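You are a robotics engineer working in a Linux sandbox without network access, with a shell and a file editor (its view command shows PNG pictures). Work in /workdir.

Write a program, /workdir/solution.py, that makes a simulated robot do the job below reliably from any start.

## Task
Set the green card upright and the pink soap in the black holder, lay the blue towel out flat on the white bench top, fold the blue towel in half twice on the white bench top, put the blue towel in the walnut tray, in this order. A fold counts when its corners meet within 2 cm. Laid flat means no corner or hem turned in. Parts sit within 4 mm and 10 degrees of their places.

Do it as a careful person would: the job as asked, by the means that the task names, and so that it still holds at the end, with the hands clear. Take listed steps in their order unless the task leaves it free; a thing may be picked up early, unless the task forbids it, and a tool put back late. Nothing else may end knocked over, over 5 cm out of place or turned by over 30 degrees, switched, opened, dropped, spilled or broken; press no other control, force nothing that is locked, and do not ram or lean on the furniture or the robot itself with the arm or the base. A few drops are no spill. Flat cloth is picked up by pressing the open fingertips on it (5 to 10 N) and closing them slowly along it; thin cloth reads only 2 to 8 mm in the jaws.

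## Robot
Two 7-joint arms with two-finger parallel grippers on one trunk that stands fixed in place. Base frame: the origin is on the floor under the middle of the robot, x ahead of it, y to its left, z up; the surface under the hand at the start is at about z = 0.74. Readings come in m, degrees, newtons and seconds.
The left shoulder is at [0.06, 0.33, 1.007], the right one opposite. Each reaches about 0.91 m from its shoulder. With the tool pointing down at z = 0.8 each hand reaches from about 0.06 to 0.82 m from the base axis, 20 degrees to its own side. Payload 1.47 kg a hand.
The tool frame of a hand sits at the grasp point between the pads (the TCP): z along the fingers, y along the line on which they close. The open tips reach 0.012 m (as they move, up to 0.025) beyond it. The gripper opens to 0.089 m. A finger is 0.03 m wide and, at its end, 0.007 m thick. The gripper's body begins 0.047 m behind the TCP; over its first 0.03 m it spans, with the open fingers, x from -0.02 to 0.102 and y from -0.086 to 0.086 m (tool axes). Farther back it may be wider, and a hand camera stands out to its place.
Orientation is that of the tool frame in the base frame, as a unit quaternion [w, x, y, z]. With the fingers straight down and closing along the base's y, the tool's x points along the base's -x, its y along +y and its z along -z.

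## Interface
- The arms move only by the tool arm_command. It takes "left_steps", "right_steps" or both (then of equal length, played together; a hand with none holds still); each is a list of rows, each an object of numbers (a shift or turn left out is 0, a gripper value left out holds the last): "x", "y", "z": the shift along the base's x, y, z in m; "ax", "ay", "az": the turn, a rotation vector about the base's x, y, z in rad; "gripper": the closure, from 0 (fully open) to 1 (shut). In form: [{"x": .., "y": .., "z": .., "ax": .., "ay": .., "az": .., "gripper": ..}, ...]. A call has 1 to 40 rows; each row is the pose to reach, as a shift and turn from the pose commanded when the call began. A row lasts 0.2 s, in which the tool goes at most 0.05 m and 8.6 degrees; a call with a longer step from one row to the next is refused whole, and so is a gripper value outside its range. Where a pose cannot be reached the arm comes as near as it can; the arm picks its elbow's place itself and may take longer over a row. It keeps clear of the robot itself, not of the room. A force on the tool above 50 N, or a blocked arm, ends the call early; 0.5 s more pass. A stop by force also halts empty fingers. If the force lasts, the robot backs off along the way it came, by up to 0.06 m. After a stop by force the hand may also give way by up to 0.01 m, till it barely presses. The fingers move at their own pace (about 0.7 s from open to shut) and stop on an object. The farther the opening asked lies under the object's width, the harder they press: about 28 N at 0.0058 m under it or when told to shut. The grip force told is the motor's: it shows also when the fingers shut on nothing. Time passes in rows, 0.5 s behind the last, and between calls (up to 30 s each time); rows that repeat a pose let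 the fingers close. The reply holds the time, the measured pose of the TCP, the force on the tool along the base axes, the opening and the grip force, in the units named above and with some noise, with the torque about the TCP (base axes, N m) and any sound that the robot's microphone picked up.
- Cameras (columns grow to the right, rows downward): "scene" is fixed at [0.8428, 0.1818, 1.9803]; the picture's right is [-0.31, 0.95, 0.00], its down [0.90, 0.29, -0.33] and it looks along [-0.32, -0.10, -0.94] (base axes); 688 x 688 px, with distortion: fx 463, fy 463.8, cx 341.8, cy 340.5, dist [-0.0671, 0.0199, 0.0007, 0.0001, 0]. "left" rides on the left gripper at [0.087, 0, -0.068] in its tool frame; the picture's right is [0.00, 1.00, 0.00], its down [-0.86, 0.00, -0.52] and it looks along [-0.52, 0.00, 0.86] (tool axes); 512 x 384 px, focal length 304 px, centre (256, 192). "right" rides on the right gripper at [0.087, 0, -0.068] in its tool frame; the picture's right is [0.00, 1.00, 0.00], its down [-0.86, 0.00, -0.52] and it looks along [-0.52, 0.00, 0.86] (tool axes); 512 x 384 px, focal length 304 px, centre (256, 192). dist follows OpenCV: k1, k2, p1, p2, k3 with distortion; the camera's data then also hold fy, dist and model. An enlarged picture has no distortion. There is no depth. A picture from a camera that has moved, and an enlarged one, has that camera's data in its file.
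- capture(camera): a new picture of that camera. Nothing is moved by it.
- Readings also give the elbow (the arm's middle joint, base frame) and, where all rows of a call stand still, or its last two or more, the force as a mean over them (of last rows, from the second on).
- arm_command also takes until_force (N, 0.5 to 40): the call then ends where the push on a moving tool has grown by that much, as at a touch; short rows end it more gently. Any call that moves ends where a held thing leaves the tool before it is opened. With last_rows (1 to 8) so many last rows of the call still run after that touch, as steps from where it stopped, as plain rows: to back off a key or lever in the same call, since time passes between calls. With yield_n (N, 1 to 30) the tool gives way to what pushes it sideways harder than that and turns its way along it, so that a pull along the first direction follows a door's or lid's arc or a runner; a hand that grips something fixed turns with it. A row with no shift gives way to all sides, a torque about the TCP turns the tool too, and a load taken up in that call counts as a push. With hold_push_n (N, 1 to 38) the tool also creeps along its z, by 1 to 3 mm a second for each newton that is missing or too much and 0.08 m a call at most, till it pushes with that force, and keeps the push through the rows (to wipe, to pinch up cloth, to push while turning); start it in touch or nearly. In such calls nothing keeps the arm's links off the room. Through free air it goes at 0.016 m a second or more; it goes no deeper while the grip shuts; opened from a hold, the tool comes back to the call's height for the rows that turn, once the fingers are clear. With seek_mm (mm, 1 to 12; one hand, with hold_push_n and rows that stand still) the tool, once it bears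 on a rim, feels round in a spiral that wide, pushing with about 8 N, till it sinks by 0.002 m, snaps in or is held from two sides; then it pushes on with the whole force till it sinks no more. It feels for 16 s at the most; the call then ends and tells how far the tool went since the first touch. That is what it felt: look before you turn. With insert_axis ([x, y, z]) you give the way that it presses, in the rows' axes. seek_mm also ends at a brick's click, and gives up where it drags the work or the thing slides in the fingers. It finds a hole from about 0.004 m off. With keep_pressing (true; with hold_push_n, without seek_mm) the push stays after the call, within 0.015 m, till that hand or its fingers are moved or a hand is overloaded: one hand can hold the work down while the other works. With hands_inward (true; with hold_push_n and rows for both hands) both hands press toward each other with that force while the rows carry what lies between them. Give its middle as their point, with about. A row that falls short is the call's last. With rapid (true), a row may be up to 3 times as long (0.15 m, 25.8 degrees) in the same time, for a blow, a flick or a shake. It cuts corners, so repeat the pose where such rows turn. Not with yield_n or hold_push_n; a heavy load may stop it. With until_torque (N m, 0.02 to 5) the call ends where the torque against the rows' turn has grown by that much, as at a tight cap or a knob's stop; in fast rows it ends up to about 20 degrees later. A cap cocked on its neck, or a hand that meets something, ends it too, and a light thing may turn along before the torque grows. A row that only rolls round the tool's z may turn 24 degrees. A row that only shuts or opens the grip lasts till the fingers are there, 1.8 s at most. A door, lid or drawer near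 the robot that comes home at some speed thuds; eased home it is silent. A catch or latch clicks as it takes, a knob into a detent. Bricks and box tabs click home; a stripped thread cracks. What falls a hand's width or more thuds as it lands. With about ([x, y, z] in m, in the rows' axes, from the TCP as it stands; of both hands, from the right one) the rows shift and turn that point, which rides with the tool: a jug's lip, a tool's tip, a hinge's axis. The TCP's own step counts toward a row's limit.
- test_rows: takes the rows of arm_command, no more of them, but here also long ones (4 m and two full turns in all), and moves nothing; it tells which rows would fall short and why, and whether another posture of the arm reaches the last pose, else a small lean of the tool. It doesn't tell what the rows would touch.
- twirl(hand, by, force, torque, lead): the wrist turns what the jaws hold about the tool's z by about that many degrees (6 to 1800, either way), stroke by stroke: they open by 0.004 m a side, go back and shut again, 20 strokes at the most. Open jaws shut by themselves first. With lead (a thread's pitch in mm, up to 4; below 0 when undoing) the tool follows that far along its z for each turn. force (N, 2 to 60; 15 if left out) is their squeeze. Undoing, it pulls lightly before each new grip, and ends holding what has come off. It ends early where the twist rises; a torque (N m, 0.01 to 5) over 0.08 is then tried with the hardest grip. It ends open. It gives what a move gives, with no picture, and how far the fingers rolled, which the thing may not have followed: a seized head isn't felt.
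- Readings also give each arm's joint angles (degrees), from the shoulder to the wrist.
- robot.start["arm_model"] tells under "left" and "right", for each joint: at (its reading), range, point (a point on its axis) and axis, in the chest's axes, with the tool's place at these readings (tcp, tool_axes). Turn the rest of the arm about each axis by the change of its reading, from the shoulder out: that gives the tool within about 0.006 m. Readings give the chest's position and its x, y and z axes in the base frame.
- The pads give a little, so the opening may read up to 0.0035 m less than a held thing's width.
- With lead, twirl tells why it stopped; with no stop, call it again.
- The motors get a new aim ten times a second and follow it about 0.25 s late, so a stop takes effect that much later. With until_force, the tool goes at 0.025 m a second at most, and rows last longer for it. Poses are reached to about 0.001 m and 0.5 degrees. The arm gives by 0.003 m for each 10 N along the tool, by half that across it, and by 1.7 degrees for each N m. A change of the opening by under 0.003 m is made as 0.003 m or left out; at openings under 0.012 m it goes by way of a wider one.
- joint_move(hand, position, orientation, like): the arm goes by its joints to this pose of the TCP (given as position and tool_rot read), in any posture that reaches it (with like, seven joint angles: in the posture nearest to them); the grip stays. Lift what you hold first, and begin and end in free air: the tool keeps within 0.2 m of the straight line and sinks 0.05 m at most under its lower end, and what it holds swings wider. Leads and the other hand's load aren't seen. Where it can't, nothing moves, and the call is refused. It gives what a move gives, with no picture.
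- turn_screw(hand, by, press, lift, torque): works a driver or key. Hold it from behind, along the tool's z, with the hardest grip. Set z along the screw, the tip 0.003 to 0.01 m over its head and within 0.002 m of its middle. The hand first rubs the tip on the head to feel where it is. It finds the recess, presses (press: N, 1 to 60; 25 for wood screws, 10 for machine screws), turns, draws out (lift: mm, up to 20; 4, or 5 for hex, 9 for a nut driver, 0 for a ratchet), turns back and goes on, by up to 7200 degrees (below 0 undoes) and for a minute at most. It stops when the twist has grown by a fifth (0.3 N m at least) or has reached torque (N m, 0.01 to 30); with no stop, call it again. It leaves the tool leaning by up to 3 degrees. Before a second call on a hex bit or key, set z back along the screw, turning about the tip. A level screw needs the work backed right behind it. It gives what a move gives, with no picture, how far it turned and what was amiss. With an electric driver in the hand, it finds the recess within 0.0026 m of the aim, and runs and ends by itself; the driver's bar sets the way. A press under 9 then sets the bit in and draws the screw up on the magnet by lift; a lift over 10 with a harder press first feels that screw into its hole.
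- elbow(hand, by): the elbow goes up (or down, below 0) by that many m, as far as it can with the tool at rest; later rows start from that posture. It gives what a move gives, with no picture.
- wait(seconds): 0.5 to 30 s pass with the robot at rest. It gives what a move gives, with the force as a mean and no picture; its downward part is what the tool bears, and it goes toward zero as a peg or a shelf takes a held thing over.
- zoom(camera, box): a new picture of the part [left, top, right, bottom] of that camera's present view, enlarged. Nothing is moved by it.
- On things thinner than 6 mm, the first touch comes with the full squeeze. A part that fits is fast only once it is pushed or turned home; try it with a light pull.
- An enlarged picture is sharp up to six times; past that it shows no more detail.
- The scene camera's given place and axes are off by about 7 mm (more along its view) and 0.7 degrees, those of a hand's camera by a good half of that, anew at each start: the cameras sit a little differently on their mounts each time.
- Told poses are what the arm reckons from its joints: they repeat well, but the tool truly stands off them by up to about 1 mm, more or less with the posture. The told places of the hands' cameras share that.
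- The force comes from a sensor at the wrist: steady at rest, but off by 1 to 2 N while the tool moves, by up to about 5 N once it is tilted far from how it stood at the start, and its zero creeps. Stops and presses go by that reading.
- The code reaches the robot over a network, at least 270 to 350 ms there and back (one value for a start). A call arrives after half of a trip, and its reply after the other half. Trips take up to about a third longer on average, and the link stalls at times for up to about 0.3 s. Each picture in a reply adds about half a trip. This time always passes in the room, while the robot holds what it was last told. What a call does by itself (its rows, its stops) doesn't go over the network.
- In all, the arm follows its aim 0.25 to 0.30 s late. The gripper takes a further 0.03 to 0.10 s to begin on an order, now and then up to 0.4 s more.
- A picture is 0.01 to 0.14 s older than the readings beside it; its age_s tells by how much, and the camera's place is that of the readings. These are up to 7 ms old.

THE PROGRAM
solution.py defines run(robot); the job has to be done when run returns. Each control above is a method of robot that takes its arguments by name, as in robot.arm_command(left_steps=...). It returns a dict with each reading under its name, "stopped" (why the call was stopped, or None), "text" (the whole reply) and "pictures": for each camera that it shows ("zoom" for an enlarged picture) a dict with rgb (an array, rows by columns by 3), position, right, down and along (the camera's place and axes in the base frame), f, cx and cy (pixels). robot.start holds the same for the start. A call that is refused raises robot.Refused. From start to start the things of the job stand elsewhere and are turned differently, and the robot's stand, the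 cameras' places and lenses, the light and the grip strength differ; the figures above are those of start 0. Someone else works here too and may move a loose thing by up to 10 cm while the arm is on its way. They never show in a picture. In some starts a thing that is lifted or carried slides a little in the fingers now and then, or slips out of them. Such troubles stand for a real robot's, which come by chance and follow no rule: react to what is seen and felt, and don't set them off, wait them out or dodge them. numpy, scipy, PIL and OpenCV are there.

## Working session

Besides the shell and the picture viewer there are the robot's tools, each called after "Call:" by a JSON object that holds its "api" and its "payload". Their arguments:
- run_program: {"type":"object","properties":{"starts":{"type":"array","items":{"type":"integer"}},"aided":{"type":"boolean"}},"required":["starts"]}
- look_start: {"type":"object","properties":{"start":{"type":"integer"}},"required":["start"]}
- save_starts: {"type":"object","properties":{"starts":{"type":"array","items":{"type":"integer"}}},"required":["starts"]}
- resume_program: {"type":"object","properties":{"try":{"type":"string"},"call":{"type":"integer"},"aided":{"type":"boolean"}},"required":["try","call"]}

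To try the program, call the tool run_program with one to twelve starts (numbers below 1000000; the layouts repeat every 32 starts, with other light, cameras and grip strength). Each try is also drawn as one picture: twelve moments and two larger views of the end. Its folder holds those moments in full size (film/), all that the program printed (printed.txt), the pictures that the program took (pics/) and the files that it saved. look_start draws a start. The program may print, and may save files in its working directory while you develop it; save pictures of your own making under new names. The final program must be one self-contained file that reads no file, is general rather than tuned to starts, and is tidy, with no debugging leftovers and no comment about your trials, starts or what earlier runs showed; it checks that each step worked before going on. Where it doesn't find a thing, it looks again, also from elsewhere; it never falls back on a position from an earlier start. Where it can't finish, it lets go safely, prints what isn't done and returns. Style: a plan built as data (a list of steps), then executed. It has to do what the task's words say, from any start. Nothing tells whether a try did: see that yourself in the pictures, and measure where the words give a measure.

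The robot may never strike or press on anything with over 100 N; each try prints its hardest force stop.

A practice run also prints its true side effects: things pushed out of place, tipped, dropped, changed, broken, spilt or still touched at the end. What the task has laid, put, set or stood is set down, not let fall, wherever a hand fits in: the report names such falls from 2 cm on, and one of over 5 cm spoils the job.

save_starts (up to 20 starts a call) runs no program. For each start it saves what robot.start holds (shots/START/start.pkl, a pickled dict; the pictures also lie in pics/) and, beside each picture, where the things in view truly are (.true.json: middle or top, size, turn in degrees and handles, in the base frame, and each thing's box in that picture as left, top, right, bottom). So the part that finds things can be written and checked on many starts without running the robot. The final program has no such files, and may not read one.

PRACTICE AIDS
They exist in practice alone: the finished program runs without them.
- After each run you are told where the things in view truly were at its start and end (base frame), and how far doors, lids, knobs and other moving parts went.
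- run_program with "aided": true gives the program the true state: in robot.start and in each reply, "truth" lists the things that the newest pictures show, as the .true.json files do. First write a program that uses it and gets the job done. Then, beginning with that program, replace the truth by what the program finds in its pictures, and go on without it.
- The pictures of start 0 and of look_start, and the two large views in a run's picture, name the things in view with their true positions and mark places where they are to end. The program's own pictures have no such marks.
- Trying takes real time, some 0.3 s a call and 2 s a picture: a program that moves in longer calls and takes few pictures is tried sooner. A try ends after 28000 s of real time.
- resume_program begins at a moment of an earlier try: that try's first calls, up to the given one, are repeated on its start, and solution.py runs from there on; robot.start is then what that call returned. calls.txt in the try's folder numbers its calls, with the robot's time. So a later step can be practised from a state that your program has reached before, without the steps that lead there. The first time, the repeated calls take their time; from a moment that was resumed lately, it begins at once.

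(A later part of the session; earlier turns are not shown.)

View /workdir/v/a.png

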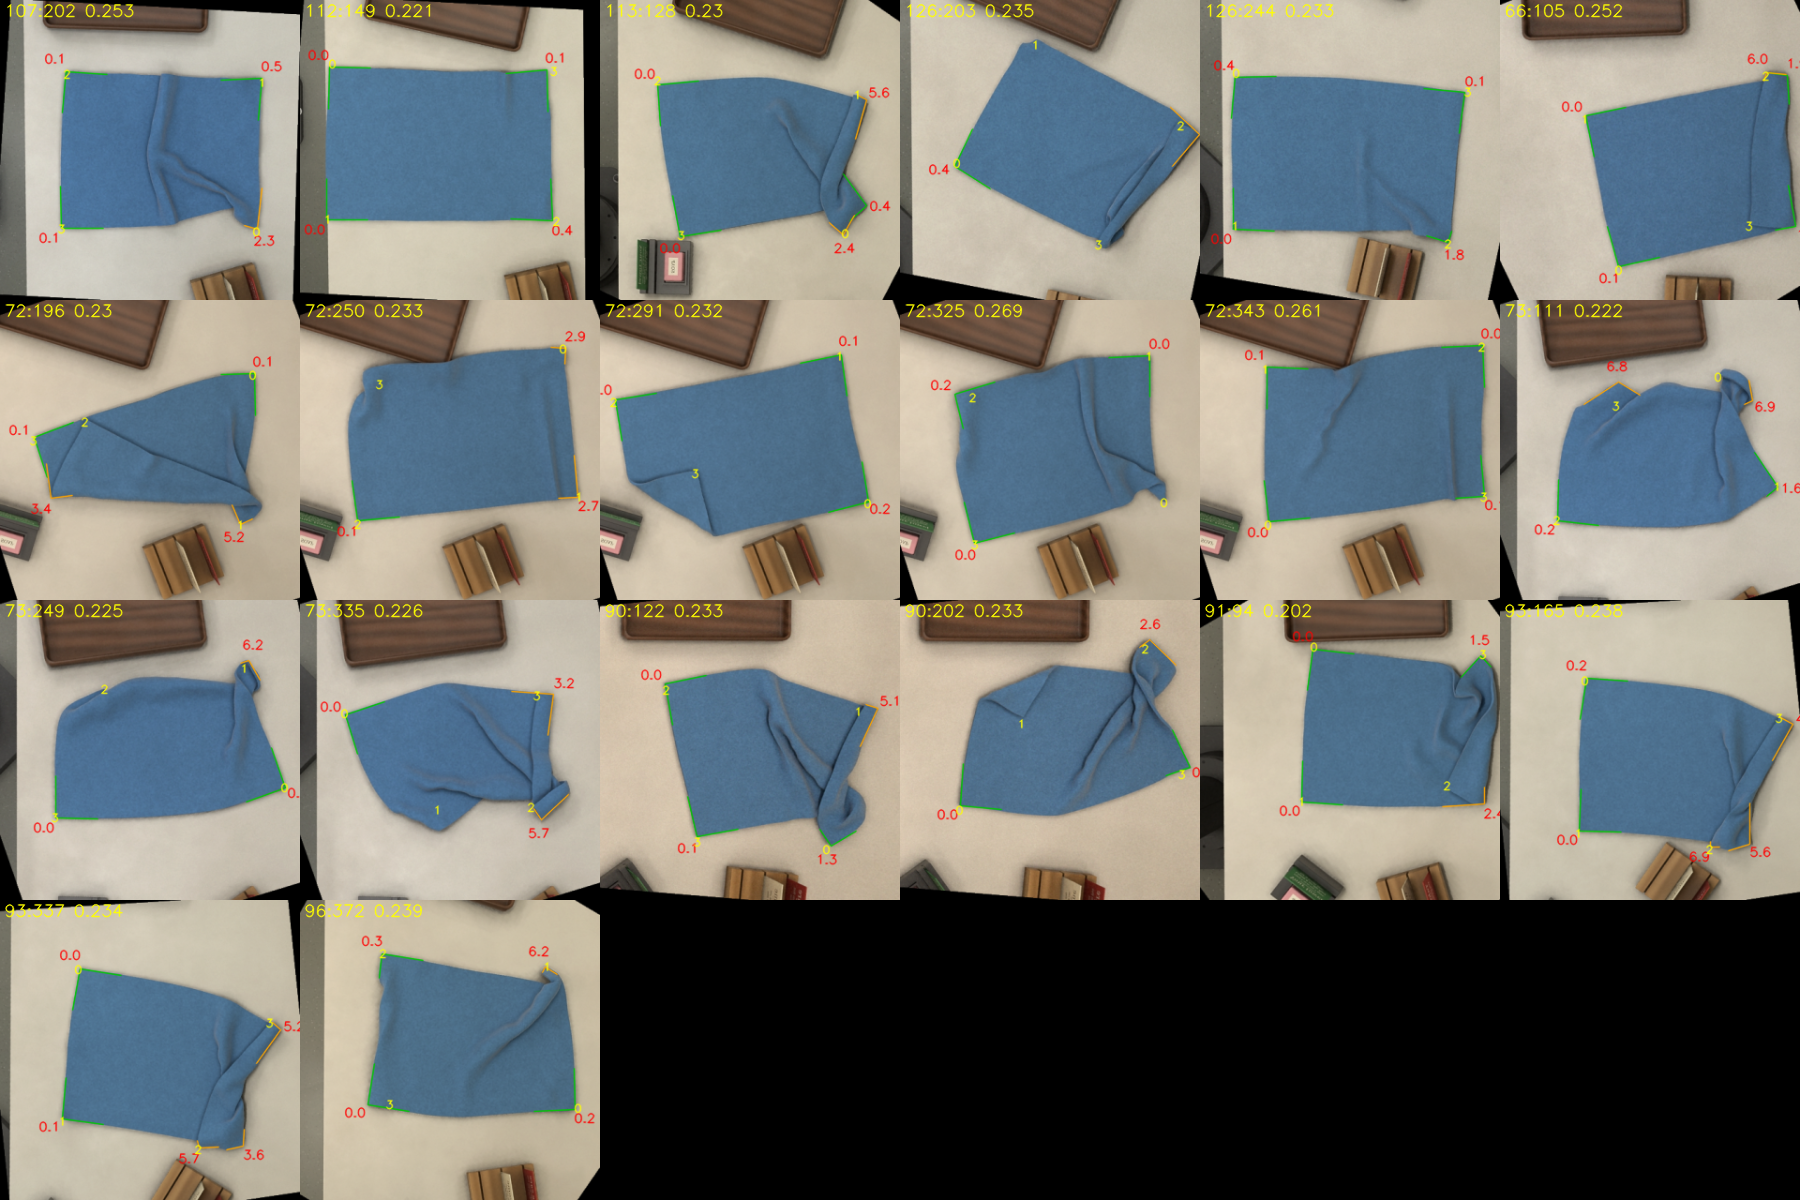

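```bash
cd /workdir && wc -l src/*.py && cat src/j_fold.py
```

```text
   157 src/a_base.py
   238 src/b_rig.py
   208 src/c_view.py
   211 src/d_shape.py
   122 src/e_outline.py
   192 src/f_station.py
   264 src/g_parts.py
   350 src/h_cloth.py
   223 src/i_flat.py
   309 src/j_fold.py
    70 src/k_plan.py
  2344 total


# ---------------------------------------------------------------- folding the towel and putting it away

class Folder:
    """Folds the near end of the flat towel onto the far end, then its right side onto its left, and puts it in the tray."""

    DRAG = 0.01               # how far a fold draws the lower layers towards the crease
    SPRING = (0.040, 0.065)   # how far an edge springs forward when it is let go, in the first and the second fold
    SKEW = 0.009              # the upper half is laid to the left by part of what the second crease takes up
    TILT = 14.0               # with this tilt one fingertip is on the bench and the other on the pile
    BITE = 0.08               # the opening at which the folded towel is taken
    FLOOR = 0.005             # the height of the tray's floor
    MEET = (0.0195, 0.017)    # how far apart corners may look that meet, after the first and the second fold
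    COVERED = 0.0155          # the same for a corner that can no longer be seen
    ALONE = 25.0              # what it costs that one hand makes the second fold
    ENDS = [0, 1, 2, -3, -2, -1]   # of the points along a side, those where the fingers go
    LIFT = [(0.04, 0.075, -10)]
    BEYOND = [(0.21, 0.075, -38)]
    LAY = [(0.1, 0.075, -38), (0.06, 0.045, -35), (0.047, 0.022, -10)]

    def __init__(self, cloth):
        self.cloth, self.rig, self.station, self.eyes = cloth, cloth.rig, cloth.station, cloth.eyes
        self.spring, self.overhang, self.close_lag = self.SPRING[1], 0.0, None
        self.skew = np.zeros(2)

    def arch(self, starts, ends, shares, leans):
        """Poses on the arches along which the hands turn cloth over; they come upright on the way, but for `leans`."""
        paths = {h: [] for h in starts}
        for (hand, start), share in product(starts.items(), shares):
            way = ends[hand] - start.position
            position = (start.position + way * (share + (1 - math.cos(math.pi * share)) / 2) / 2
                        + UP * 0.35 * np.linalg.norm(way) * math.sin(math.pi * share))
            lean = (1 - share) * start.lean + share * leans.get(hand, 0.0)
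            paths[hand].append(self.cloth.passable(hand, start.but(position=position, lean=lean)))
        return paths

    def turn_over(self, bases, aim, z, leans):
        """Carries the held edge over to two corners and lets go where `aim` says. Returns the corners as seen on the way."""
        starts = {h: self.rig.pose(h) for h in self.cloth.holding}
        self.rig.go(self.arch(starts, aim(bases), np.linspace(0.1, 0.7, 6), leans), 0.12)
        self.cloth.check_grips()
        bases = self.cloth.close_looks(bases, starts, z, 0.05)
        self.rig.go(self.arch(starts, aim(bases), (0.8, 0.9, 1.0), leans), 0.08)
        self.cloth.check_grips()
        dev_over(self, bases)  # DEV
        self.cloth.let_go(starts)
        self.cloth.layered = True
        return bases

    def pull(self, corners, way):
        """The shift by which the flat towel is drawn in by its near hem, so that the folds are in reach and have room."""
        room, (near_left, near_right, far_right, far_left) = Room(self.station), (corner.tip for corner in corners)
        space = partial(room.grid.read, room.space)
        cloth = np.linspace(np.linspace(near_left, near_right, 15), np.linspace(far_left, far_right, 15), 21)

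        def cost(shift):
            moved, swept = cloth + shift, min(space(cloth + share * shift).min() for share in np.linspace(0.2, 1, 5))
            far, reach = moved[-1, :, 0].max(), np.linalg.norm(moved[10, [-1, 0]] - list(room.shoulders.values()), axis=1)
            return (100 * (max(0.004 - swept, 0) + max(0.19 - moved[0, :, 0].min(), 0) + max(0.05 - room.bench.margin(moved[10]).min(), 0))
                    + 10 * max(0.045 - space(moved[10:, -1][self.ENDS]).min(), 0)
                    + 10 * max(0.02 - space(moved[10:, -1]).min(), 0) + 2 * max(0.03 - space(moved[10:, 0]).min(), 0)
                    + max(far - 0.605, 4 * (0.605 - far)) + 2 * max(reach.max() - 0.72, 0) + abs(shift @ across(way)))

        return min((back * (side * across(way) - way) for back in np.arange(0, 0.25, 0.01) for side in np.linspace(-0.24, 0.24, 13)), key=cost)

    def first_fold(self):
        near_left, near_right, far_right, far_left = corners = self.cloth.sheet(TOP + 0.005)[1]
        hem, way = unit(near_right.tip - near_left.tip), direction(self.cloth.yaw)
        self.cloth.take_corners({"left": near_left, "right": near_right}, {"left": hem, "right": -hem})
        span, pull, self.close_lag = self.cloth.edge()[2], self.pull(corners, way), None
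        log('  pull', (pull @ way).round(3), (pull @ across(way)).round(3))  # DEV
        self.rig.go({h: [self.cloth.passable(h, self.rig.pose(h).but(at_height(pull * share, 0.0), z=TOP + 0.025))
                         for share in (0.1, 0.55, 1.0)] for h in HANDS}, 0.15)

        def aim(bases):
            side = unit(bases["left"].tip - bases["right"].tip)
            centre = (bases["left"].tip + bases["right"].tip) / 2 + self.SPRING[0] * across(side) + self.SKEW * side
            side = direction(angle_of(side) + math.degrees(self.SKEW / 0.22))
            return {h: at_height(centre + SIDE[h] * span / 2 * side, TOP + 0.017) for h in HANDS}

        shift = pull - way * self.DRAG
        self.cloth.centre = self.cloth.centre + shift + way * LENGTH / 4
        base = self.turn_over({"left": far_left.moved(shift), "right": far_right.moved(shift)}, aim, TOP + 0.005, {})["left"]
        self.skew = np.zeros(2)
        top, beyond = self.landing("left", far_left.moved(base.tip - far_left.tip), TOP + 0.008)
        self.skew = np.where(beyond > 0.002, beyond, np.minimum(top + 0.003, 0.0))
        log('  skew', (self.skew * 1000).round(1), (top * 1000).round(1), (beyond * 1000).round(1))  # DEV

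    def landing(self, hand, base, z):
        """Where the top layer's tip lies from the corner that it was laid on, and how far any tip stands out beyond that."""
        axes = turn(UP * math.radians(self.cloth.yaw))[:2, :2]
        top, outer = self.cloth.layers(hand, base, z)
        return (top - base.tip) @ axes, np.maximum((outer - base.tip) @ axes, 0.0).max(0)

    def far_pinch(self, depth, near, far):
        """A grip on both layers at the right side of the once folded towel, that far from the open corner."""
        hem = unit(near.tip - far.tip)
        inward = across(-hem)
        return Pinch(far.tip + depth * hem + 0.017 * inward, hem, tilt=self.TILT * inward, height=0.017, sweep=0.021 * inward)

    def near_pinch(self, lean, swing, near, far):
        """The grip by the crease on that side, swung round and leaning away from the other hand."""
        hem = unit(near.tip - far.tip)
        line = direction(angle_of(-hem) + swing)
        return Pinch(near.tip - 0.028 * hem + 0.018 * across(-hem), line, tilt=lean * line + 0.7 * self.TILT * across(line),
                     height=0.015, sweep=0.021 * across(line))

    @staticmethod
    def last_leans(pinches):
        """The near hand keeps its lean along the held edge."""
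        return {h: pinch.hem * (pinch.tilt @ pinch.hem) for h, pinch in list(pinches.items())[1:]}

    def share_out(self, near, far, way):
        """The grip of each hand for the second fold, the far one first, and which way round it is. One hand may have to do."""
        options = []
        choices = [(abs(swing) / 15, {h: partial(self.far_pinch, 0.022), other(h): partial(self.near_pinch, lean, swing)})
                   for h, lean, swing in product(HANDS, range(0, 33, 8), (0, -20, -40, 20))]
        for cost, grips in choices + [(self.ALONE, {h: partial(self.far_pinch, 0.045)}) for h in HANDS]:
            pinches = {h: grip(near, far) for h, grip in grips.items()}
            costs, facings = zip(*(self.cloth.approach(h, pinch) for h, pinch in pinches.items()))
            starts = {h: self.cloth.pose_for(h, pinches[h], facing) for h, facing in zip(grips, facings)}
            paths = self.arch(starts, {h: start.position + at_height(0.21 * way, 0.04) for h, start in starts.items()},
                              (0.0, 0.5, 1.0), self.last_leans(pinches))
            stages = [dict(zip(grips, poses)) for poses in zip(*paths.values())]
            stages.append({h: self.rig.leaning(h, start.but(z=TOP + 0.13)) for h, start in starts.items()})
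            cost += (sum(costs) + sum(self.cloth.effort(h, path[-1]) for h, path in paths.items())
                     + 600 * max(0.035 - min(self.rig.gap(stage, False) for stage in stages), 0)
                     + 40 * max(-min(self.rig.gap(stage) for stage in stages), 0))
            options.append((cost, grips, dict(zip(grips, facings))))
        log('  second fold', [(round(o[0], 1), {h: g.args for h, g in o[1].items()}, o[2]) for o in sorted(options, key=lambda option: option[0])[:1]])  # DEV
        return min(options, key=lambda option: option[0])[1:]

    def second_fold(self):
        self.cloth.make_room(self.right_side()[self.ENDS], 0.028)
        near_left, near_right, far_right, far_left = self.cloth.sheet(TOP + 0.01)[1]
        way = across(direction(self.cloth.yaw))
        grips, facings = self.share_out(near_right, far_right, way)
        far, near = next(iter(grips)), other(next(iter(grips)))
        for enough in (0.0068, 0.0058, 0.0):
            self.cloth.hover({h: grip(near_right, far_right) for h, grip in grips.items()}, facings)
            ends = self.cloth.close_looks({near: near_right, far: far_right}, grips, TOP + 0.008, needed=far)
            pinches = {h: grip(ends[near], ends[far]) for h, grip in grips.items()}
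            self.cloth.pinch(pinches, facings)
            if min(map(self.rig.opening, grips)) > enough:
                break
            self.cloth.unpinch(pinches)
        depth = (pinches[far].place - ends[far].tip) @ pinches[far].hem - 0.002
        depths = {far: depth, near: depth + self.cloth.edge()[2]}

        def aim(bases):
            hem = unit(bases[near].tip - bases[far].tip)
            return {h: at_height(bases[far].tip + depths[h] * hem + self.spring * across(hem), TOP + 0.06) for h in grips}

        shift = way * self.DRAG / 2
        self.cloth.centre = self.cloth.centre + shift + way * WIDTH / 4
        bases = {near: near_left.moved(shift), far: far_left.moved(shift)}
        self.overhang, self.close_lag = 1.0, None
        base = self.turn_over(bases, aim, TOP + 0.01, self.last_leans(pinches))[far]
        top, beyond = self.landing(far, far_left.moved(base.tip - far_left.tip), TOP + 0.015)
        self.overhang = max(np.linalg.norm(beyond + np.maximum(sense * self.skew, 0.0)) for sense in (1, -1))
        log('  overhang %.1f' % (self.overhang * 1000), (top * 1000).round(1), (beyond * 1000).round(1))  # DEV
        self.spring += np.clip(beyond[1] - 0.004 if beyond[1] > 0.003 else top[1] + 0.01, -0.01, 0.016) / 2
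        if self.overhang < self.COVERED:
            self.even_out()

    def lag(self, z):
        """The open corner of the pile, and how far the top layer stays behind it."""
        corner = self.cloth.sheet(z)[1][3]
        top, outer = self.cloth.layers("scene", corner, z)
        return corner, ((outer - top) @ across(direction(self.cloth.yaw))).max()

    def even_out(self):
        """Lets the top layer catch up: strokes it, or lifts the pile by its crease and lays it down again a little aside."""
        def aside(towel):
            return towel @ Frame.level((0.0, -0.065, 0.0), 0)

        for limit in (0.0145, 0.0155, 0.0165):
            corner, lag = self.lag(TOP + 0.018)
            dev_state(self, 'lag %.1f' % (lag * 1000))  # DEV
            if lag < limit:
                return
            room, path = Room(self.station), self.right_side() - 0.085 * across(direction(self.cloth.yaw))
            if min(room.grid.read(room.space, path).min(), room.bench.margin(path).min()) < 0.025:
                return self.smooth(corner, 0.0, 0.0125)
            if lag > 0.021:
                self.smooth(corner, 0.0, 0.0175)
                continue
            hand, towel = self.take_crease(aside, self.LAY)
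            self.rig.go({hand: self.carrying(hand, self.cloth.holding[hand], towel, self.LIFT)}, 0.12)
            self.lay(hand, aside(towel))

    def smooth(self, corner, floor, enough):
        """Walks the top layer out to the open corner with two fingertips, in strokes, till it follows no further."""
        along = direction(self.cloth.yaw)
        way, lags = across(along), [1.0, 1.0]

        def stroke(top):
            return Pinch(top - 0.027 * along - 0.034 * way, -along, 0.042, 4.0, height=floor + 0.018)

        _, facing, hand = min((*self.cloth.approach(h, stroke(corner.tip)), h) for h in HANDS)
        while True:
            self.cloth.hover({hand: stroke(corner.tip - 0.01 * way)}, {hand: facing})
            top, outer = self.cloth.layers(hand, corner, TOP + floor + 0.018)
            self.close_lag = ((outer - top) @ way).max()
            lags.append(self.close_lag)
            if lags[-1] < enough or lags[-1] > lags[-3] - 0.003 or len(lags) > 6:
                return
            self.cloth.walk(hand, stroke(top), facing, min(lags[-1] - 0.003, 0.016) * way)
            corner = corner.moved(outer[1] - corner.tip)

    def spread(self, corner, z):
        """How far apart the layers' tips are at a corner. The slant view adds to the lag, so one seen from close by counts."""
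        top, outer = self.cloth.layers("scene", corner, z)
        if self.close_lag is not None:
            way = across(direction(self.cloth.yaw))
            top = top + way * np.clip(((outer - top) @ way).max() - self.close_lag - 0.001, 0.0, 0.01)
        return distance_matrix([top, *outer], outer).max()

    def folded(self, sides, open_corners, z, meet):
        """Whether the towel has its near, right, far and left side of these lengths, and its corners meet."""
        outline, corners = self.cloth.sheet(z)
        tips = np.array([corner.tip for corner in corners])
        lengths, filled = np.linalg.norm(tips - np.roll(tips, -1, 0), axis=1), outline.area / cv2.contourArea(tips.astype(np.float32))
        log('  sides', (lengths * 1000).round(1), 'filled %.3f yaw %.0f' % (filled, self.cloth.yaw), tips.mean(0).round(3))  # DEV
        dev_measure(self, tips)  # DEV
        log('  plain', outline.plain)  # DEV
        return (np.all(np.abs(lengths - sides) < 0.021) and 0.94 < filled < 1.16 and outline.plain
                and all(self.spread(corners[index], z) < meet for index in open_corners))

    def folded_once(self):
        """Whether the first fold is good, and leaves room for the fingers beside it."""
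        if not self.folded((0.295, 0.215, 0.3, 0.215), (2, 3), TOP + 0.01, self.MEET[0]):
            return False
        room = Room(self.station)
        return not self.cloth.tray_slid or room.grid.read(room.space, self.right_side()[self.ENDS]).min() > 0.018

    def right_side(self):
        _, near, far, _ = self.cloth.sheet(TOP + 0.01)[1]
        return np.linspace(near.tip, far.tip, 12)

    def folded_twice(self, floor=0.0):
        return self.overhang < self.COVERED and self.folded((0.14, 0.21, 0.14, 0.215), (3,), TOP + floor + 0.018, self.MEET[1])

    def crease_pinch(self, towel):
        """The grip on the middle of the second crease: one finger holds the pile down while the other pushes the crease up."""
        along, inward = towel.axes[:2, :2].T
        return Pinch(towel.origin[:2] + (self.BITE / 2 - 0.008) * inward, -along, self.BITE, 10.0,
                     self.TILT * inward, 0.015, (self.BITE - 0.02) / 2 * inward)

    def bed(self, towel):
        """Where the middle of the crease is to lie in the tray."""
        tray = self.station.where(TRAY)
        return Frame.level(tray.origin, towel.yaw + wrap(tray.yaw - towel.yaw, 180)) @ Frame.level((0.0, -WIDTH / 4, 0.0), 0)

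    def carrying(self, hand, facing, towel, stops):
        """Poses of the hand that holds the crease, each by its distance from the place of the crease, its height and its lean."""
        return [self.rig.leaning(hand, Pose(towel.outward((0.0, y, z)), towel.yaw + facing - 180, lean * towel.axes[:2, 1]),
                                 towel.axes[:2, 0]) for y, z, lean in stops]

    def take_crease(self, bed, stops):
        """Pinches all layers at the second crease, with the hand that best carries it to a bed. Returns the hand and the crease."""
        _, near, far, _ = (corner.tip for corner in self.cloth.sheet(TOP + 0.015)[1])
        towel, options = Frame.level(at_height((near + far) / 2, TOP), angle_of(far - near)), []
        for hand in HANDS:
            cost, facing = self.cloth.approach(hand, self.crease_pinch(towel))
            path = self.carrying(hand, facing, towel, self.LIFT) + self.carrying(hand, facing, bed(towel), stops)
            options.append((cost + sum(self.cloth.effort(hand, pose) for pose in path) + 3 * (hand == "left"), hand, facing))
        log('  carrier', options)  # DEV
        _, hand, facing = min(options)
        self.cloth.hover({hand: self.crease_pinch(towel)}, {hand: facing})
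        outline = Outline(self.eyes.look(hand), towel.origin, 0.08, TOP + 0.015)
        edge = towel.inward(np.insert(outline.border[outline.known], 2, TOP, axis=1))
        edge = edge[(np.abs(edge[:, 0]) < 0.04) & (np.abs(edge[:, 1]) < 0.025), 1]
        if len(edge) < 8:
            raise Trouble("the towel's crease is not where it was")
        towel.origin += np.median(edge) * towel.axes[:, 1]
        self.cloth.pinch({hand: self.crease_pinch(towel)}, {hand: facing})
        if self.rig.opening(hand) < 0.012:
            self.cloth.unpinch({hand: self.crease_pinch(towel)})
            raise Trouble("the fingers hold only some of the layers")
        return hand, towel

    def lay(self, hand, bed, approach=()):
        """Lays the pile down, crease last; the fingers lean so that the hanging layers do not shift."""
        self.rig.go({hand: self.carrying(hand, self.cloth.holding[hand], bed, [*approach, *self.LAY])}, 0.08)
        self.cloth.check_grips()
        self.cloth.centre, self.cloth.yaw = bed.outward((0.0, WIDTH / 4, 0.0))[:2], bed.yaw
        self.close_lag = None
        self.cloth.unpinch({hand: self.crease_pinch(bed)})

    def put_away(self):
        hand, towel = self.take_crease(self.bed, self.BEYOND + self.LAY)
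        path = partial(self.carrying, hand, self.cloth.holding[hand])
        self.rig.go({hand: path(towel, self.LIFT) + path(self.bed(towel), self.BEYOND)}, 0.12)
        self.cloth.check_grips()
        self.station.look_again(TRAY)
        self.lay(hand, self.bed(towel), self.BEYOND)
        corner, lag = self.lag(TOP + self.FLOOR + 0.018)
        dev_state(self, 'tray lag %.1f' % (lag * 1000))  # DEV
        if lag > 0.0145:
            self.smooth(corner, self.FLOOR, 0.0145)

    def in_tray(self):
        self.station.look_again(TRAY)
        border = np.insert(self.cloth.look(TOP + 0.02).border, 2, TOP, axis=1)
        over = (np.abs(self.station.where(TRAY).inward(border)) - TRAY.size / 2)[:, :2].max()
        log('  over the rim', round(over * 1000, 1))  # DEV
        return over < -0.004 and self.folded_twice(self.FLOOR)
```

```bash
cd /workdir && cat src/h_cloth.py
```

```text
# ---------------------------------------------------------------- handling cloth

SIDE = {"left": 1, "right": -1}


class Room:
    """The free part of the bench."""

    def __init__(self, station):
        self.bench = station.bench
        self.shoulders = {h: chain.shoulder[:2] for h, chain in station.rig.chain.items()}
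        self.grid = grid = Grid(self.bench.low - 0.4, self.bench.high + 0.3, 0.004)
        cells = np.insert(grid.places(np.ones(grid.shape, bool)), 2, TOP, axis=1)
        clutter = KDTree(np.vstack([station.clutter, (9, 9)])).query(cells[:, :2], distance_upper_bound=0.02)[0] < 0.01
        holder, tray = (np.all(np.abs(station.where(shape).inward(cells)[:, :2]) < shape.size[:2] / 2 + extra, axis=1)
                        for shape, extra in ((HOLDER, 0.006), (TRAY, 0.0)))
        self.space, self.headroom = self.distances(clutter | holder | tray), self.distances(clutter | holder)

    def distances(self, taken):
        taken = ndimage.binary_fill_holes(taken.reshape(self.grid.shape))
        return (ndimage.distance_transform_edt(~taken) - ndimage.distance_transform_edt(taken)) * self.grid.cell

    def apart(self, places):
        """How far the arms, seen from above, keep from each other with the hands at these places."""
        gaps = []
        for hand in HANDS:
            arm, point = places[hand] - self.shoulders[hand], places[other(hand)] - self.shoulders[hand]
            share = np.clip(np.sum(arm * point, 1) / np.sum(arm * arm, 1), 0.0, 1.0)
            crossed = (SIDE[hand] * (arm[:, 0] * point[:, 1] - arm[:, 1] * point[:, 0]) > 0) & (share < 1)
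            gaps.append(np.linalg.norm(point - share[:, None] * arm, axis=1) * np.where(crossed, -1, 1))
        return np.min(gaps, axis=0)

    def site(self, length, widths, reaches, pairs=(), yaws=range(-45, 46, 5), overhang=0.0, bare=()):
        """The best place for a patch of cloth with these widths along its length, after its cost.

        Each of `reaches` is a hand, a point of the patch and how far from the shoulder that may lie at most;
        each of `pairs` gives points at which the two hands have to be at once. The back end may overhang the bench.
        Where `bare` is given, only these points have to lie on the bare bench, and the rest may lie over the tray."""
        patch = np.array(list(product(np.linspace(-0.5, 0.5, 13), repeat=2)))
        patch *= np.column_stack([np.full(len(patch), length), np.interp(patch[:, 0], np.linspace(-0.5, 0.5, len(widths)), widths)])
        centres = self.bench.low + np.array(list(product(np.arange(0.08, 0.42, 0.01), np.arange(0.3, 1.05, 0.01))))
        centres = centres[self.grid.read(self.space, centres) > 0.4 * self.grid.read(self.space, centres).max()]
        options = []
        for yaw in yaws:
            axes = turn(UP * math.radians(yaw))[:2, :2]
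            points = centres[:, None] + patch @ axes.T
            space = self.grid.read(self.space, points).min(1)
            margin = self.bench.margin(points[:, patch[:, 0] >= overhang - length / 2]).min(1)
            cost = 3 * np.maximum(0.06 - space, 0) + 0.002 * abs(wrap(yaw, 180)) + 4 * np.maximum(0.29 - points[..., 0].min(1), 0)
            if bare:
                space = self.grid.read(self.headroom, points).min(1) - 0.01
            for point in bare:
                space = np.minimum(space, self.grid.read(self.space, centres + axes @ point) - 0.06)
                margin = np.minimum(margin, self.bench.margin(centres + axes @ point) - 0.05)
            cost += (100 * np.maximum(0.008 - space, 0) + 400 * np.maximum(-0.01 - space, 0)
                     + 100 * np.maximum(0.015 - margin, 0) + 3 * np.maximum(0.05 - margin, 0))
            for hand, point, limit in reaches:
                reach = np.linalg.norm(centres + axes @ point - self.shoulders[hand], axis=1)
                cost += 2 * np.maximum(reach - limit + 0.1, 0) + 25 * np.abs(reach - np.clip(reach, 0.29, limit))
            for pair in pairs:
                cost += 15 * np.maximum(0.2 - self.apart({h: centres + axes @ point for h, point in pair.items()}), 0)
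            options.append((cost.min(), yaw, centres[cost.argmin()]))
        cost, yaw, centre = min(options, key=lambda option: option[0])
        return cost, Frame.level(at_height(centre, TOP), yaw)


class Pinch:
    """Where and how cloth is taken. The fingers close across `hem`, which points from the grip along the held edge.

    The hand shifts by `sweep` while they close, so that one finger can stand still."""

    def __init__(self, place, hem, opening=0.05, force=8.0, tilt=(0.0, 0.0), height=0.008, sweep=(0.0, 0.0)):
        self.place, self.hem, self.tilt, self.sweep = (np.array(v, float) for v in (place, hem, tilt, sweep))
        self.opening, self.force, self.height = opening, force, height

    @classmethod
    def at(cls, corner, along):
        """Across the one of a corner's hems that runs nearest to `along`."""
        hem, side = sorted(corner.edges, key=lambda edge: -edge @ along)
        return cls(corner.tip + 0.019 * hem + 0.021 * side, hem)


class Cloth:
    """Sees, pinches, carries and lays the towel."""

    def __init__(self, station):
        self.station, self.rig, self.eyes = station, station.rig, station.eyes
        self.holding = station.pinching
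        self.centre, self.yaw = None, 0.0
        self.tray_slid = self.layered = False

    def make_room(self, points, wanted):
        """Slides the tray a little aside, but only once, where it is nearer to these points than is wanted. Returns whether."""
        tray = self.station.where(TRAY)
        local = tray.inward(np.insert(points, 2, TOP, axis=1))[:, :2]
        way, room = -np.sign(local[:, 1].mean()) * tray.axes[:, 1], Room(self.station)
        log('  tray gap', np.linalg.norm(np.maximum(np.abs(local) - TRAY.size[:2] / 2, 0), axis=1).min())  # DEV
        if (self.tray_slid or np.linalg.norm(np.maximum(np.abs(local) - TRAY.size[:2] / 2, 0), axis=1).min() > wanted
                or room.grid.read(room.headroom, TRAY.points(tray) + 0.04 * way).min() < 0.005):
            return False

        def fingers():
            return Pinch((self.station.where(TRAY).origin + 0.065 * way)[:2], way[:2], 0.07, height=0.005)

        _, facing, hand = min((*self.approach(h, fingers()), h) for h in HANDS)
        self.hover({hand: fingers()}, {hand: facing})
        self.station.look_again(TRAY)
        pose = self.pose_for(hand, fingers(), facing)
        self.rig.go({hand: [pose.but(UP * 0.03)]})
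        if not self.rig.move({hand: [pose]}, 0.025, until_force=4):
            self.tray_slid = True
            self.rig.go({hand: [self.rig.leaning(hand, pose.but(shift * way), way[:2]) for shift in (0.06, 0.045)]}, 0.04)
        self.rig.rise([hand], TOP + 0.14)
        self.station.survey()
        return True

    def park(self, but=(), back=0.0):
        self.station.park([h for h in HANDS if h not in self.holding and h not in but], back)

    def look(self, z=TOP + 0.005):
        """The towel's silhouette in the scene camera, with the free hands out of the way."""
        self.park()
        for _ in range(3):
            if self.centre is None:
                self.centre = self.find()
            view = self.eyes.look("scene", self.station.level_points(self.centre - 0.27, self.centre + 0.27, 2))
            outline = Outline(view, self.centre, 0.36, z)
            dev_outline(self, view, outline)  # DEV
            if outline.area < 0.008:
                self.centre = None
                continue
            self.centre = (outline.border.min(0) + outline.border.max(0)) / 2
            if view.inside(view.project(np.insert(outline.border, 2, TOP, axis=1)), 3).mean() > 0.97:
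                break
        if self.centre is None:
            raise Trouble("the blue towel is not to be seen")
        self.station.heap = outline.points[::9]
        return outline

    def sheet(self, z):
        """The silhouette of the flat or folded towel, and its corners."""
        outline = self.look(z)
        corners = outline.sheet(self.yaw)
        self.yaw = angle_of(corners[2].tip + corners[3].tip - corners[0].tip - corners[1].tip)
        return outline, corners

    def find(self):
        bench = self.station.bench
        for back in (0.0, 0.1):
            self.park(back=back)
            outline = Outline(self.eyes.look("scene"), (bench.low + bench.high) / 2, 0.72)
            if outline.area > 0.008:
                return outline.points.mean(0)
        raise Trouble("the blue towel is not to be seen")

    def pose_for(self, hand, pinch, facing):
        """The open fingertips just over the cloth, both equally high unless the pinch has a tilt."""
        pose = Pose(at_height(pinch.place, TOP + pinch.height), angle_of(pinch.hem) + facing, pinch.tilt, pinch.opening)
        pose = self.rig.leaning(hand, pose, pinch.hem)
        return pose.but(UP * 0.012 * abs(pose.axes[2, 0]), opening=pinch.opening)

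    def passable(self, hand, pose):
        """The pose, leaning as the arm needs it and raised over what stands on the bench."""
        obstacles = self.station.obstacles()
        for lift in np.arange(0.0, 0.06, 0.004):
            raised = self.rig.leaning(hand, pose.but(UP * lift))
            if raised.clearance(obstacles, 0.05) > 0.008:
                break
        if lift: log('  raised', hand, lift)  # DEV
        return raised

    def effort(self, hand, pose):
        roll = abs(self.rig.roll(hand, pose))
        return (roll / 180 + 0.3 * max(roll - 160, 0) + 10 * (roll > 172) + (np.linalg.norm(pose.lean) / 14) ** 2
                + 2000 * self.rig.chain[hand].overreach(pose.position, pose.lean))

    def approach(self, hand, pinch):
        """The better way round for the hand at a pinch, after its cost; above 10 it is not to be had."""
        options, obstacles = [], self.station.obstacles()
        for facing in (180, 0):
            pose = self.pose_for(hand, pinch, facing)
            cost = (self.effort(hand, pose) + (facing == 0) + 1500 * max(0.008 - pose.clearance(obstacles, pinch.opening), 0)
                    + 500 * max(0.022 - self.station.bench.margin(pinch.place), 0))
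            options.append((cost + (self.hindrance({hand: pose}) if other(hand) in self.holding else 0.0), facing))
        return min(options)

    def hindrance(self, poses):
        """What it costs that the arms come close to each other at these poses, or over them."""
        return 250 * max(0.05 - min(self.rig.gap({h: pose.but(UP * z) for h, pose in poses.items()}) for z in (0.0, 0.11)), 0)

    def crowding(self, pinches):
        return self.hindrance({h: self.pose_for(h, pinch, self.approach(h, pinch)[1]) for h, pinch in pinches.items()})

    def close_look(self, hand, corner, z=TOP + 0.005, within=0.035):
        """A corner as the hand's camera shows it, or None where it is not near its expected place."""
        view = self.eyes.look(hand, self.station.level_points(corner.tip - within - 0.04, corner.tip + within + 0.04, 2))
        outline = Outline(view, corner.tip, within + 0.065, z)
        near = [c for c in outline.corners if np.linalg.norm(c.tip - corner.tip) < within and c.inward @ corner.inward > 0.85]
        dev_corner(self, hand, view, outline, corner, near)  # DEV
        return near[0] if near else None

    def close_looks(self, corners, hands, z, within=0.035, needed=None):
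        """Two corners as these hands' cameras show them; one that is not seen has moved with the other."""
        seen = {h: self.close_look(h, corner, z, within) if h in hands else None for h, corner in corners.items()}
        if not (seen[needed] if needed else any(seen.values())):
            raise Trouble("a corner of the towel is not where it was")
        return {h: seen[h] or corner.moved(seen[other(h)].tip - corners[other(h)].tip) for h, corner in corners.items()}

    def layers(self, camera, corner, z):
        """At a corner of the folded towel: the tip of the top layer, and the tips that stand out furthest."""
        middle = corner.tip + 0.025 * corner.inward
        view = self.eyes.look(camera, self.station.level_points(middle - 0.075, middle + 0.075, 2))
        top, outer = Outline(view, middle, 0.1, z).layers(corner.inward)
        dev_layers(self, camera, view, corner, z, top, outer)  # DEV
        return top, outer

    def hover(self, pinches, facings):
        self.park(but=pinches)
        self.rig.travel({h: self.pose_for(h, p, facings[h]).but(z=TOP + 0.1, opening=p.opening) for h, p in pinches.items()})

    def take_corners(self, corners, hems):
        """Hovers over corners, looks at them closely and pinches each across a hem. Returns them as last seen."""
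        pinches = {h: Pinch.at(corner, hems[h]) for h, corner in corners.items()}
        facings = {h: self.approach(h, pinch)[1] for h, pinch in pinches.items()}
        self.hover(pinches, facings)
        closer = {h: self.close_look(h, corner) for h, corner in corners.items()}
        if not all(closer.values()):
            raise Trouble("a corner of the towel is not where it was")
        self.pinch({h: Pinch.at(corner, hems[h]) for h, corner in closer.items()}, facings)
        return closer

    def pinch(self, pinches, facings, feel=False):
        """Lowers the open fingertips, presses them on the cloth and closes them slowly."""
        poses = {h: self.pose_for(h, pinch, facings[h]) for h, pinch in pinches.items()}
        above = {h: self.rig.leaning(h, pose.but(z=TOP + 0.06, opening=pose.opening)) for h, pose in poses.items()}
        self.rig.go({h: [above[h]] + [poses[h]] * (not feel) for h in poses}, 0.12)
        if feel:
            self.rig.move({h: [pose] for h, pose in poses.items()}, 0.025, until_force=3)
        shares = np.r_[np.zeros(4), np.linspace(0, 1, 10 if any(p.sweep.any() for p in pinches.values()) else 4)[1:]]
        rows = {h: [self.rig.pose(h).but(at_height(p.sweep * min(1.1 * share, 1), 0.0), opening=p.opening * (1 - share))
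                    for share in shares] for h, p in pinches.items()}
        self.holding.update(facings)
        self.rig.play(rows, hold_push_n=max(p.force for p in pinches.values()))
        show(self.rig, 'pinched lean %s' % [round(np.linalg.norm(p.lean)) for p in poses.values()])  # DEV
        self.check_grips()

    def walk(self, hand, pinch, facing, step):
        """Presses the open fingertips on the top layer and moves it by a step, first with one finger, then with the other."""
        pose, shares = self.pose_for(hand, pinch, facing), np.r_[np.zeros(3), np.linspace(0, 1, 11), 1.0]
        self.rig.go({hand: [pose]}, 0.12)
        self.rig.play({hand: [pose.but(at_height(step * share, 0.0), opening=pinch.opening - np.linalg.norm(step) * (1 - abs(1 - 2 * share)))
                              for share in shares]}, hold_push_n=pinch.force)
        self.rig.rise([hand], TOP + 0.1, 0.1)

    def empty_hands(self):
        return [h for h in self.holding if self.rig.opening(h) < 0.0018]

    def check_grips(self):
        if self.empty_hands():
            raise Trouble("the fingers hold no cloth")

    def let_go(self, hands):
        self.leave({h: [self.rig.pose(h).but(opening=0.05)] * 2 for h in hands})

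    def leave(self, paths):
        """Opens the hands along these paths and lifts them."""
        if paths:
            self.rig.play(self.rig.sample(paths, 0.048))
            for hand in paths:
                self.holding.pop(hand, None)
            self.rig.rise(paths, TOP + 0.14)

    def unpinch(self, pinches):
        """Lets go the way the cloth was taken."""
        self.leave({h: [self.rig.pose(h).but(at_height(-share * p.sweep, 0.0), opening=p.opening - 2 * (1 - share) * np.linalg.norm(p.sweep))
                        for share in (0.25, 0.5, 0.75, 1.0, 1.0, 1.0)] for h, p in pinches.items()})

    def sweep_off(self, ways):
        """Lets go of an edge, and strokes it flat along each hand's way with the rear fingertip just over the cloth."""
        paths = {h: [] for h in ways}
        for (hand, way), reach in product(ways.items(), (0.02, 0.062)):
            pose = self.passable(hand, self.rig.pose(hand).but(reach * way, z=TOP + 0.008, lean=(0.0, 0.0)))
            paths[hand].append(pose.but(UP * (np.abs(pose.axes[2, :2]) @ (0.012, 0.025)), opening=0.04))
        self.leave(paths)

    def put_down(self):
        """Lowers whatever cloth is held onto free bench and lets go of it."""
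        self.let_go(self.empty_hands())
        for twist in (0, 0, 90):
            if not self.holding or self.edge()[0][2] < TOP + 0.05 and self.station.bench.margin(self.edge()[0]) > 0.02:
                break
            try:
                self.park()
                site = Room(self.station).site(0.34, [0.3], [(h, (0.1, SIDE[h] * 0.1), 0.66) for h in self.holding])[1]
                self.rig.rise(self.holding, TOP + 0.11)
                self.rig.raise_elbows(self.holding)
                self.centre = site.origin[:2]
                self.carry(site, [(-0.05, 0.35), (0.1, 0.035)], 0.2 * (len(self.holding) - 1), twist)
            except Trouble:
                self.let_go(self.empty_hands() or list(self.holding)[1:])
        self.let_go(self.holding)

    def edge(self):
        """The middle, direction and span of what the hands hold."""
        places = [self.rig.position(h) for h in HANDS if h in self.holding]
        line = places[0] - places[-1]
        return np.mean(places, 0), wrap(angle_of(line) - 90), np.linalg.norm(line[:2])

    def path(self, stops, twist=0.0):
        """The holding hands' poses through these stops: each a middle, a direction and a span of the held edge."""
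        middle, yaw, span = self.edge()
        last, line = np.r_[middle, yaw if len(self.holding) == 2 else stops[0][1], span], []
        for index, (middle, yaw, span) in enumerate(stops):
            stop = np.r_[middle, yaw, span]
            count = math.ceil(max(np.linalg.norm((stop - last)[:3]) / 0.085, abs(stop[3] - last[3]) / 20, 1))
            line += [(last + share * (stop - last), (1 - share) * (index == 0)) for share in np.linspace(0, 1, count + 1)[1:]]
            last = stop
        paths = {}
        for hand, facing in self.holding.items():
            places = [stop[:3] + at_height(SIDE[hand] * stop[4] / 2 * across(direction(stop[3])), 0.0) for stop, _ in line]
            azimuths = np.array([self.rig.chain[hand].azimuth(place) for place in places])
            rolls = np.array([stop[3] for stop, _ in line]) - 90 * SIDE[hand] + facing + twist - azimuths
            rolls = np.unwrap(np.r_[self.rig.roll(hand, self.rig.pose(hand)), rolls], period=360)
            rolls = np.clip(rolls[1:] + (rolls[0] - rolls[1]) * np.array([lag for _, lag in line]), -160, 160)
            paths[hand] = [self.passable(hand, Pose(*pose)) for pose in zip(places, azimuths + rolls)]
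        return paths

    def carry(self, site, stops, span=0.0, twist=0.0):
        """Takes the held edge along a site's middle line, through stops given by their place along it and height."""
        for dodge in (0, 40, -40):
            paths = self.path([(site.outward((x, 0.0, z)), wrap(site.yaw, 180), span) for x, z in stops], twist + dodge)
            if min(self.rig.gap(dict(zip(paths, poses)), False) for poses in zip(*paths.values())) > 0.008:
                break
        self.rig.go(paths, 0.22)
        self.check_grips()

    def raise_grips(self, z=TOP + 0.11):
        self.rig.go({h: [self.rig.leaning(h, self.rig.pose(h).but(z=max(z, self.rig.position(h)[2])))] for h in self.holding}, 0.15)
        self.rig.raise_elbows(self.holding)
        self.check_grips()

    def stretch(self, limit):
        """Draws the hands apart till the cloth is taut. Returns the span."""
        middle, yaw, _ = self.edge()
        stopped = self.rig.move(self.path([(middle, yaw, limit)]), 0.025, until_force=2)
        show(self.rig, f'stretched {self.edge()[2]:.3f}')  # DEV
        self.check_grips()
        return self.edge()[2] if stopped else limit
```

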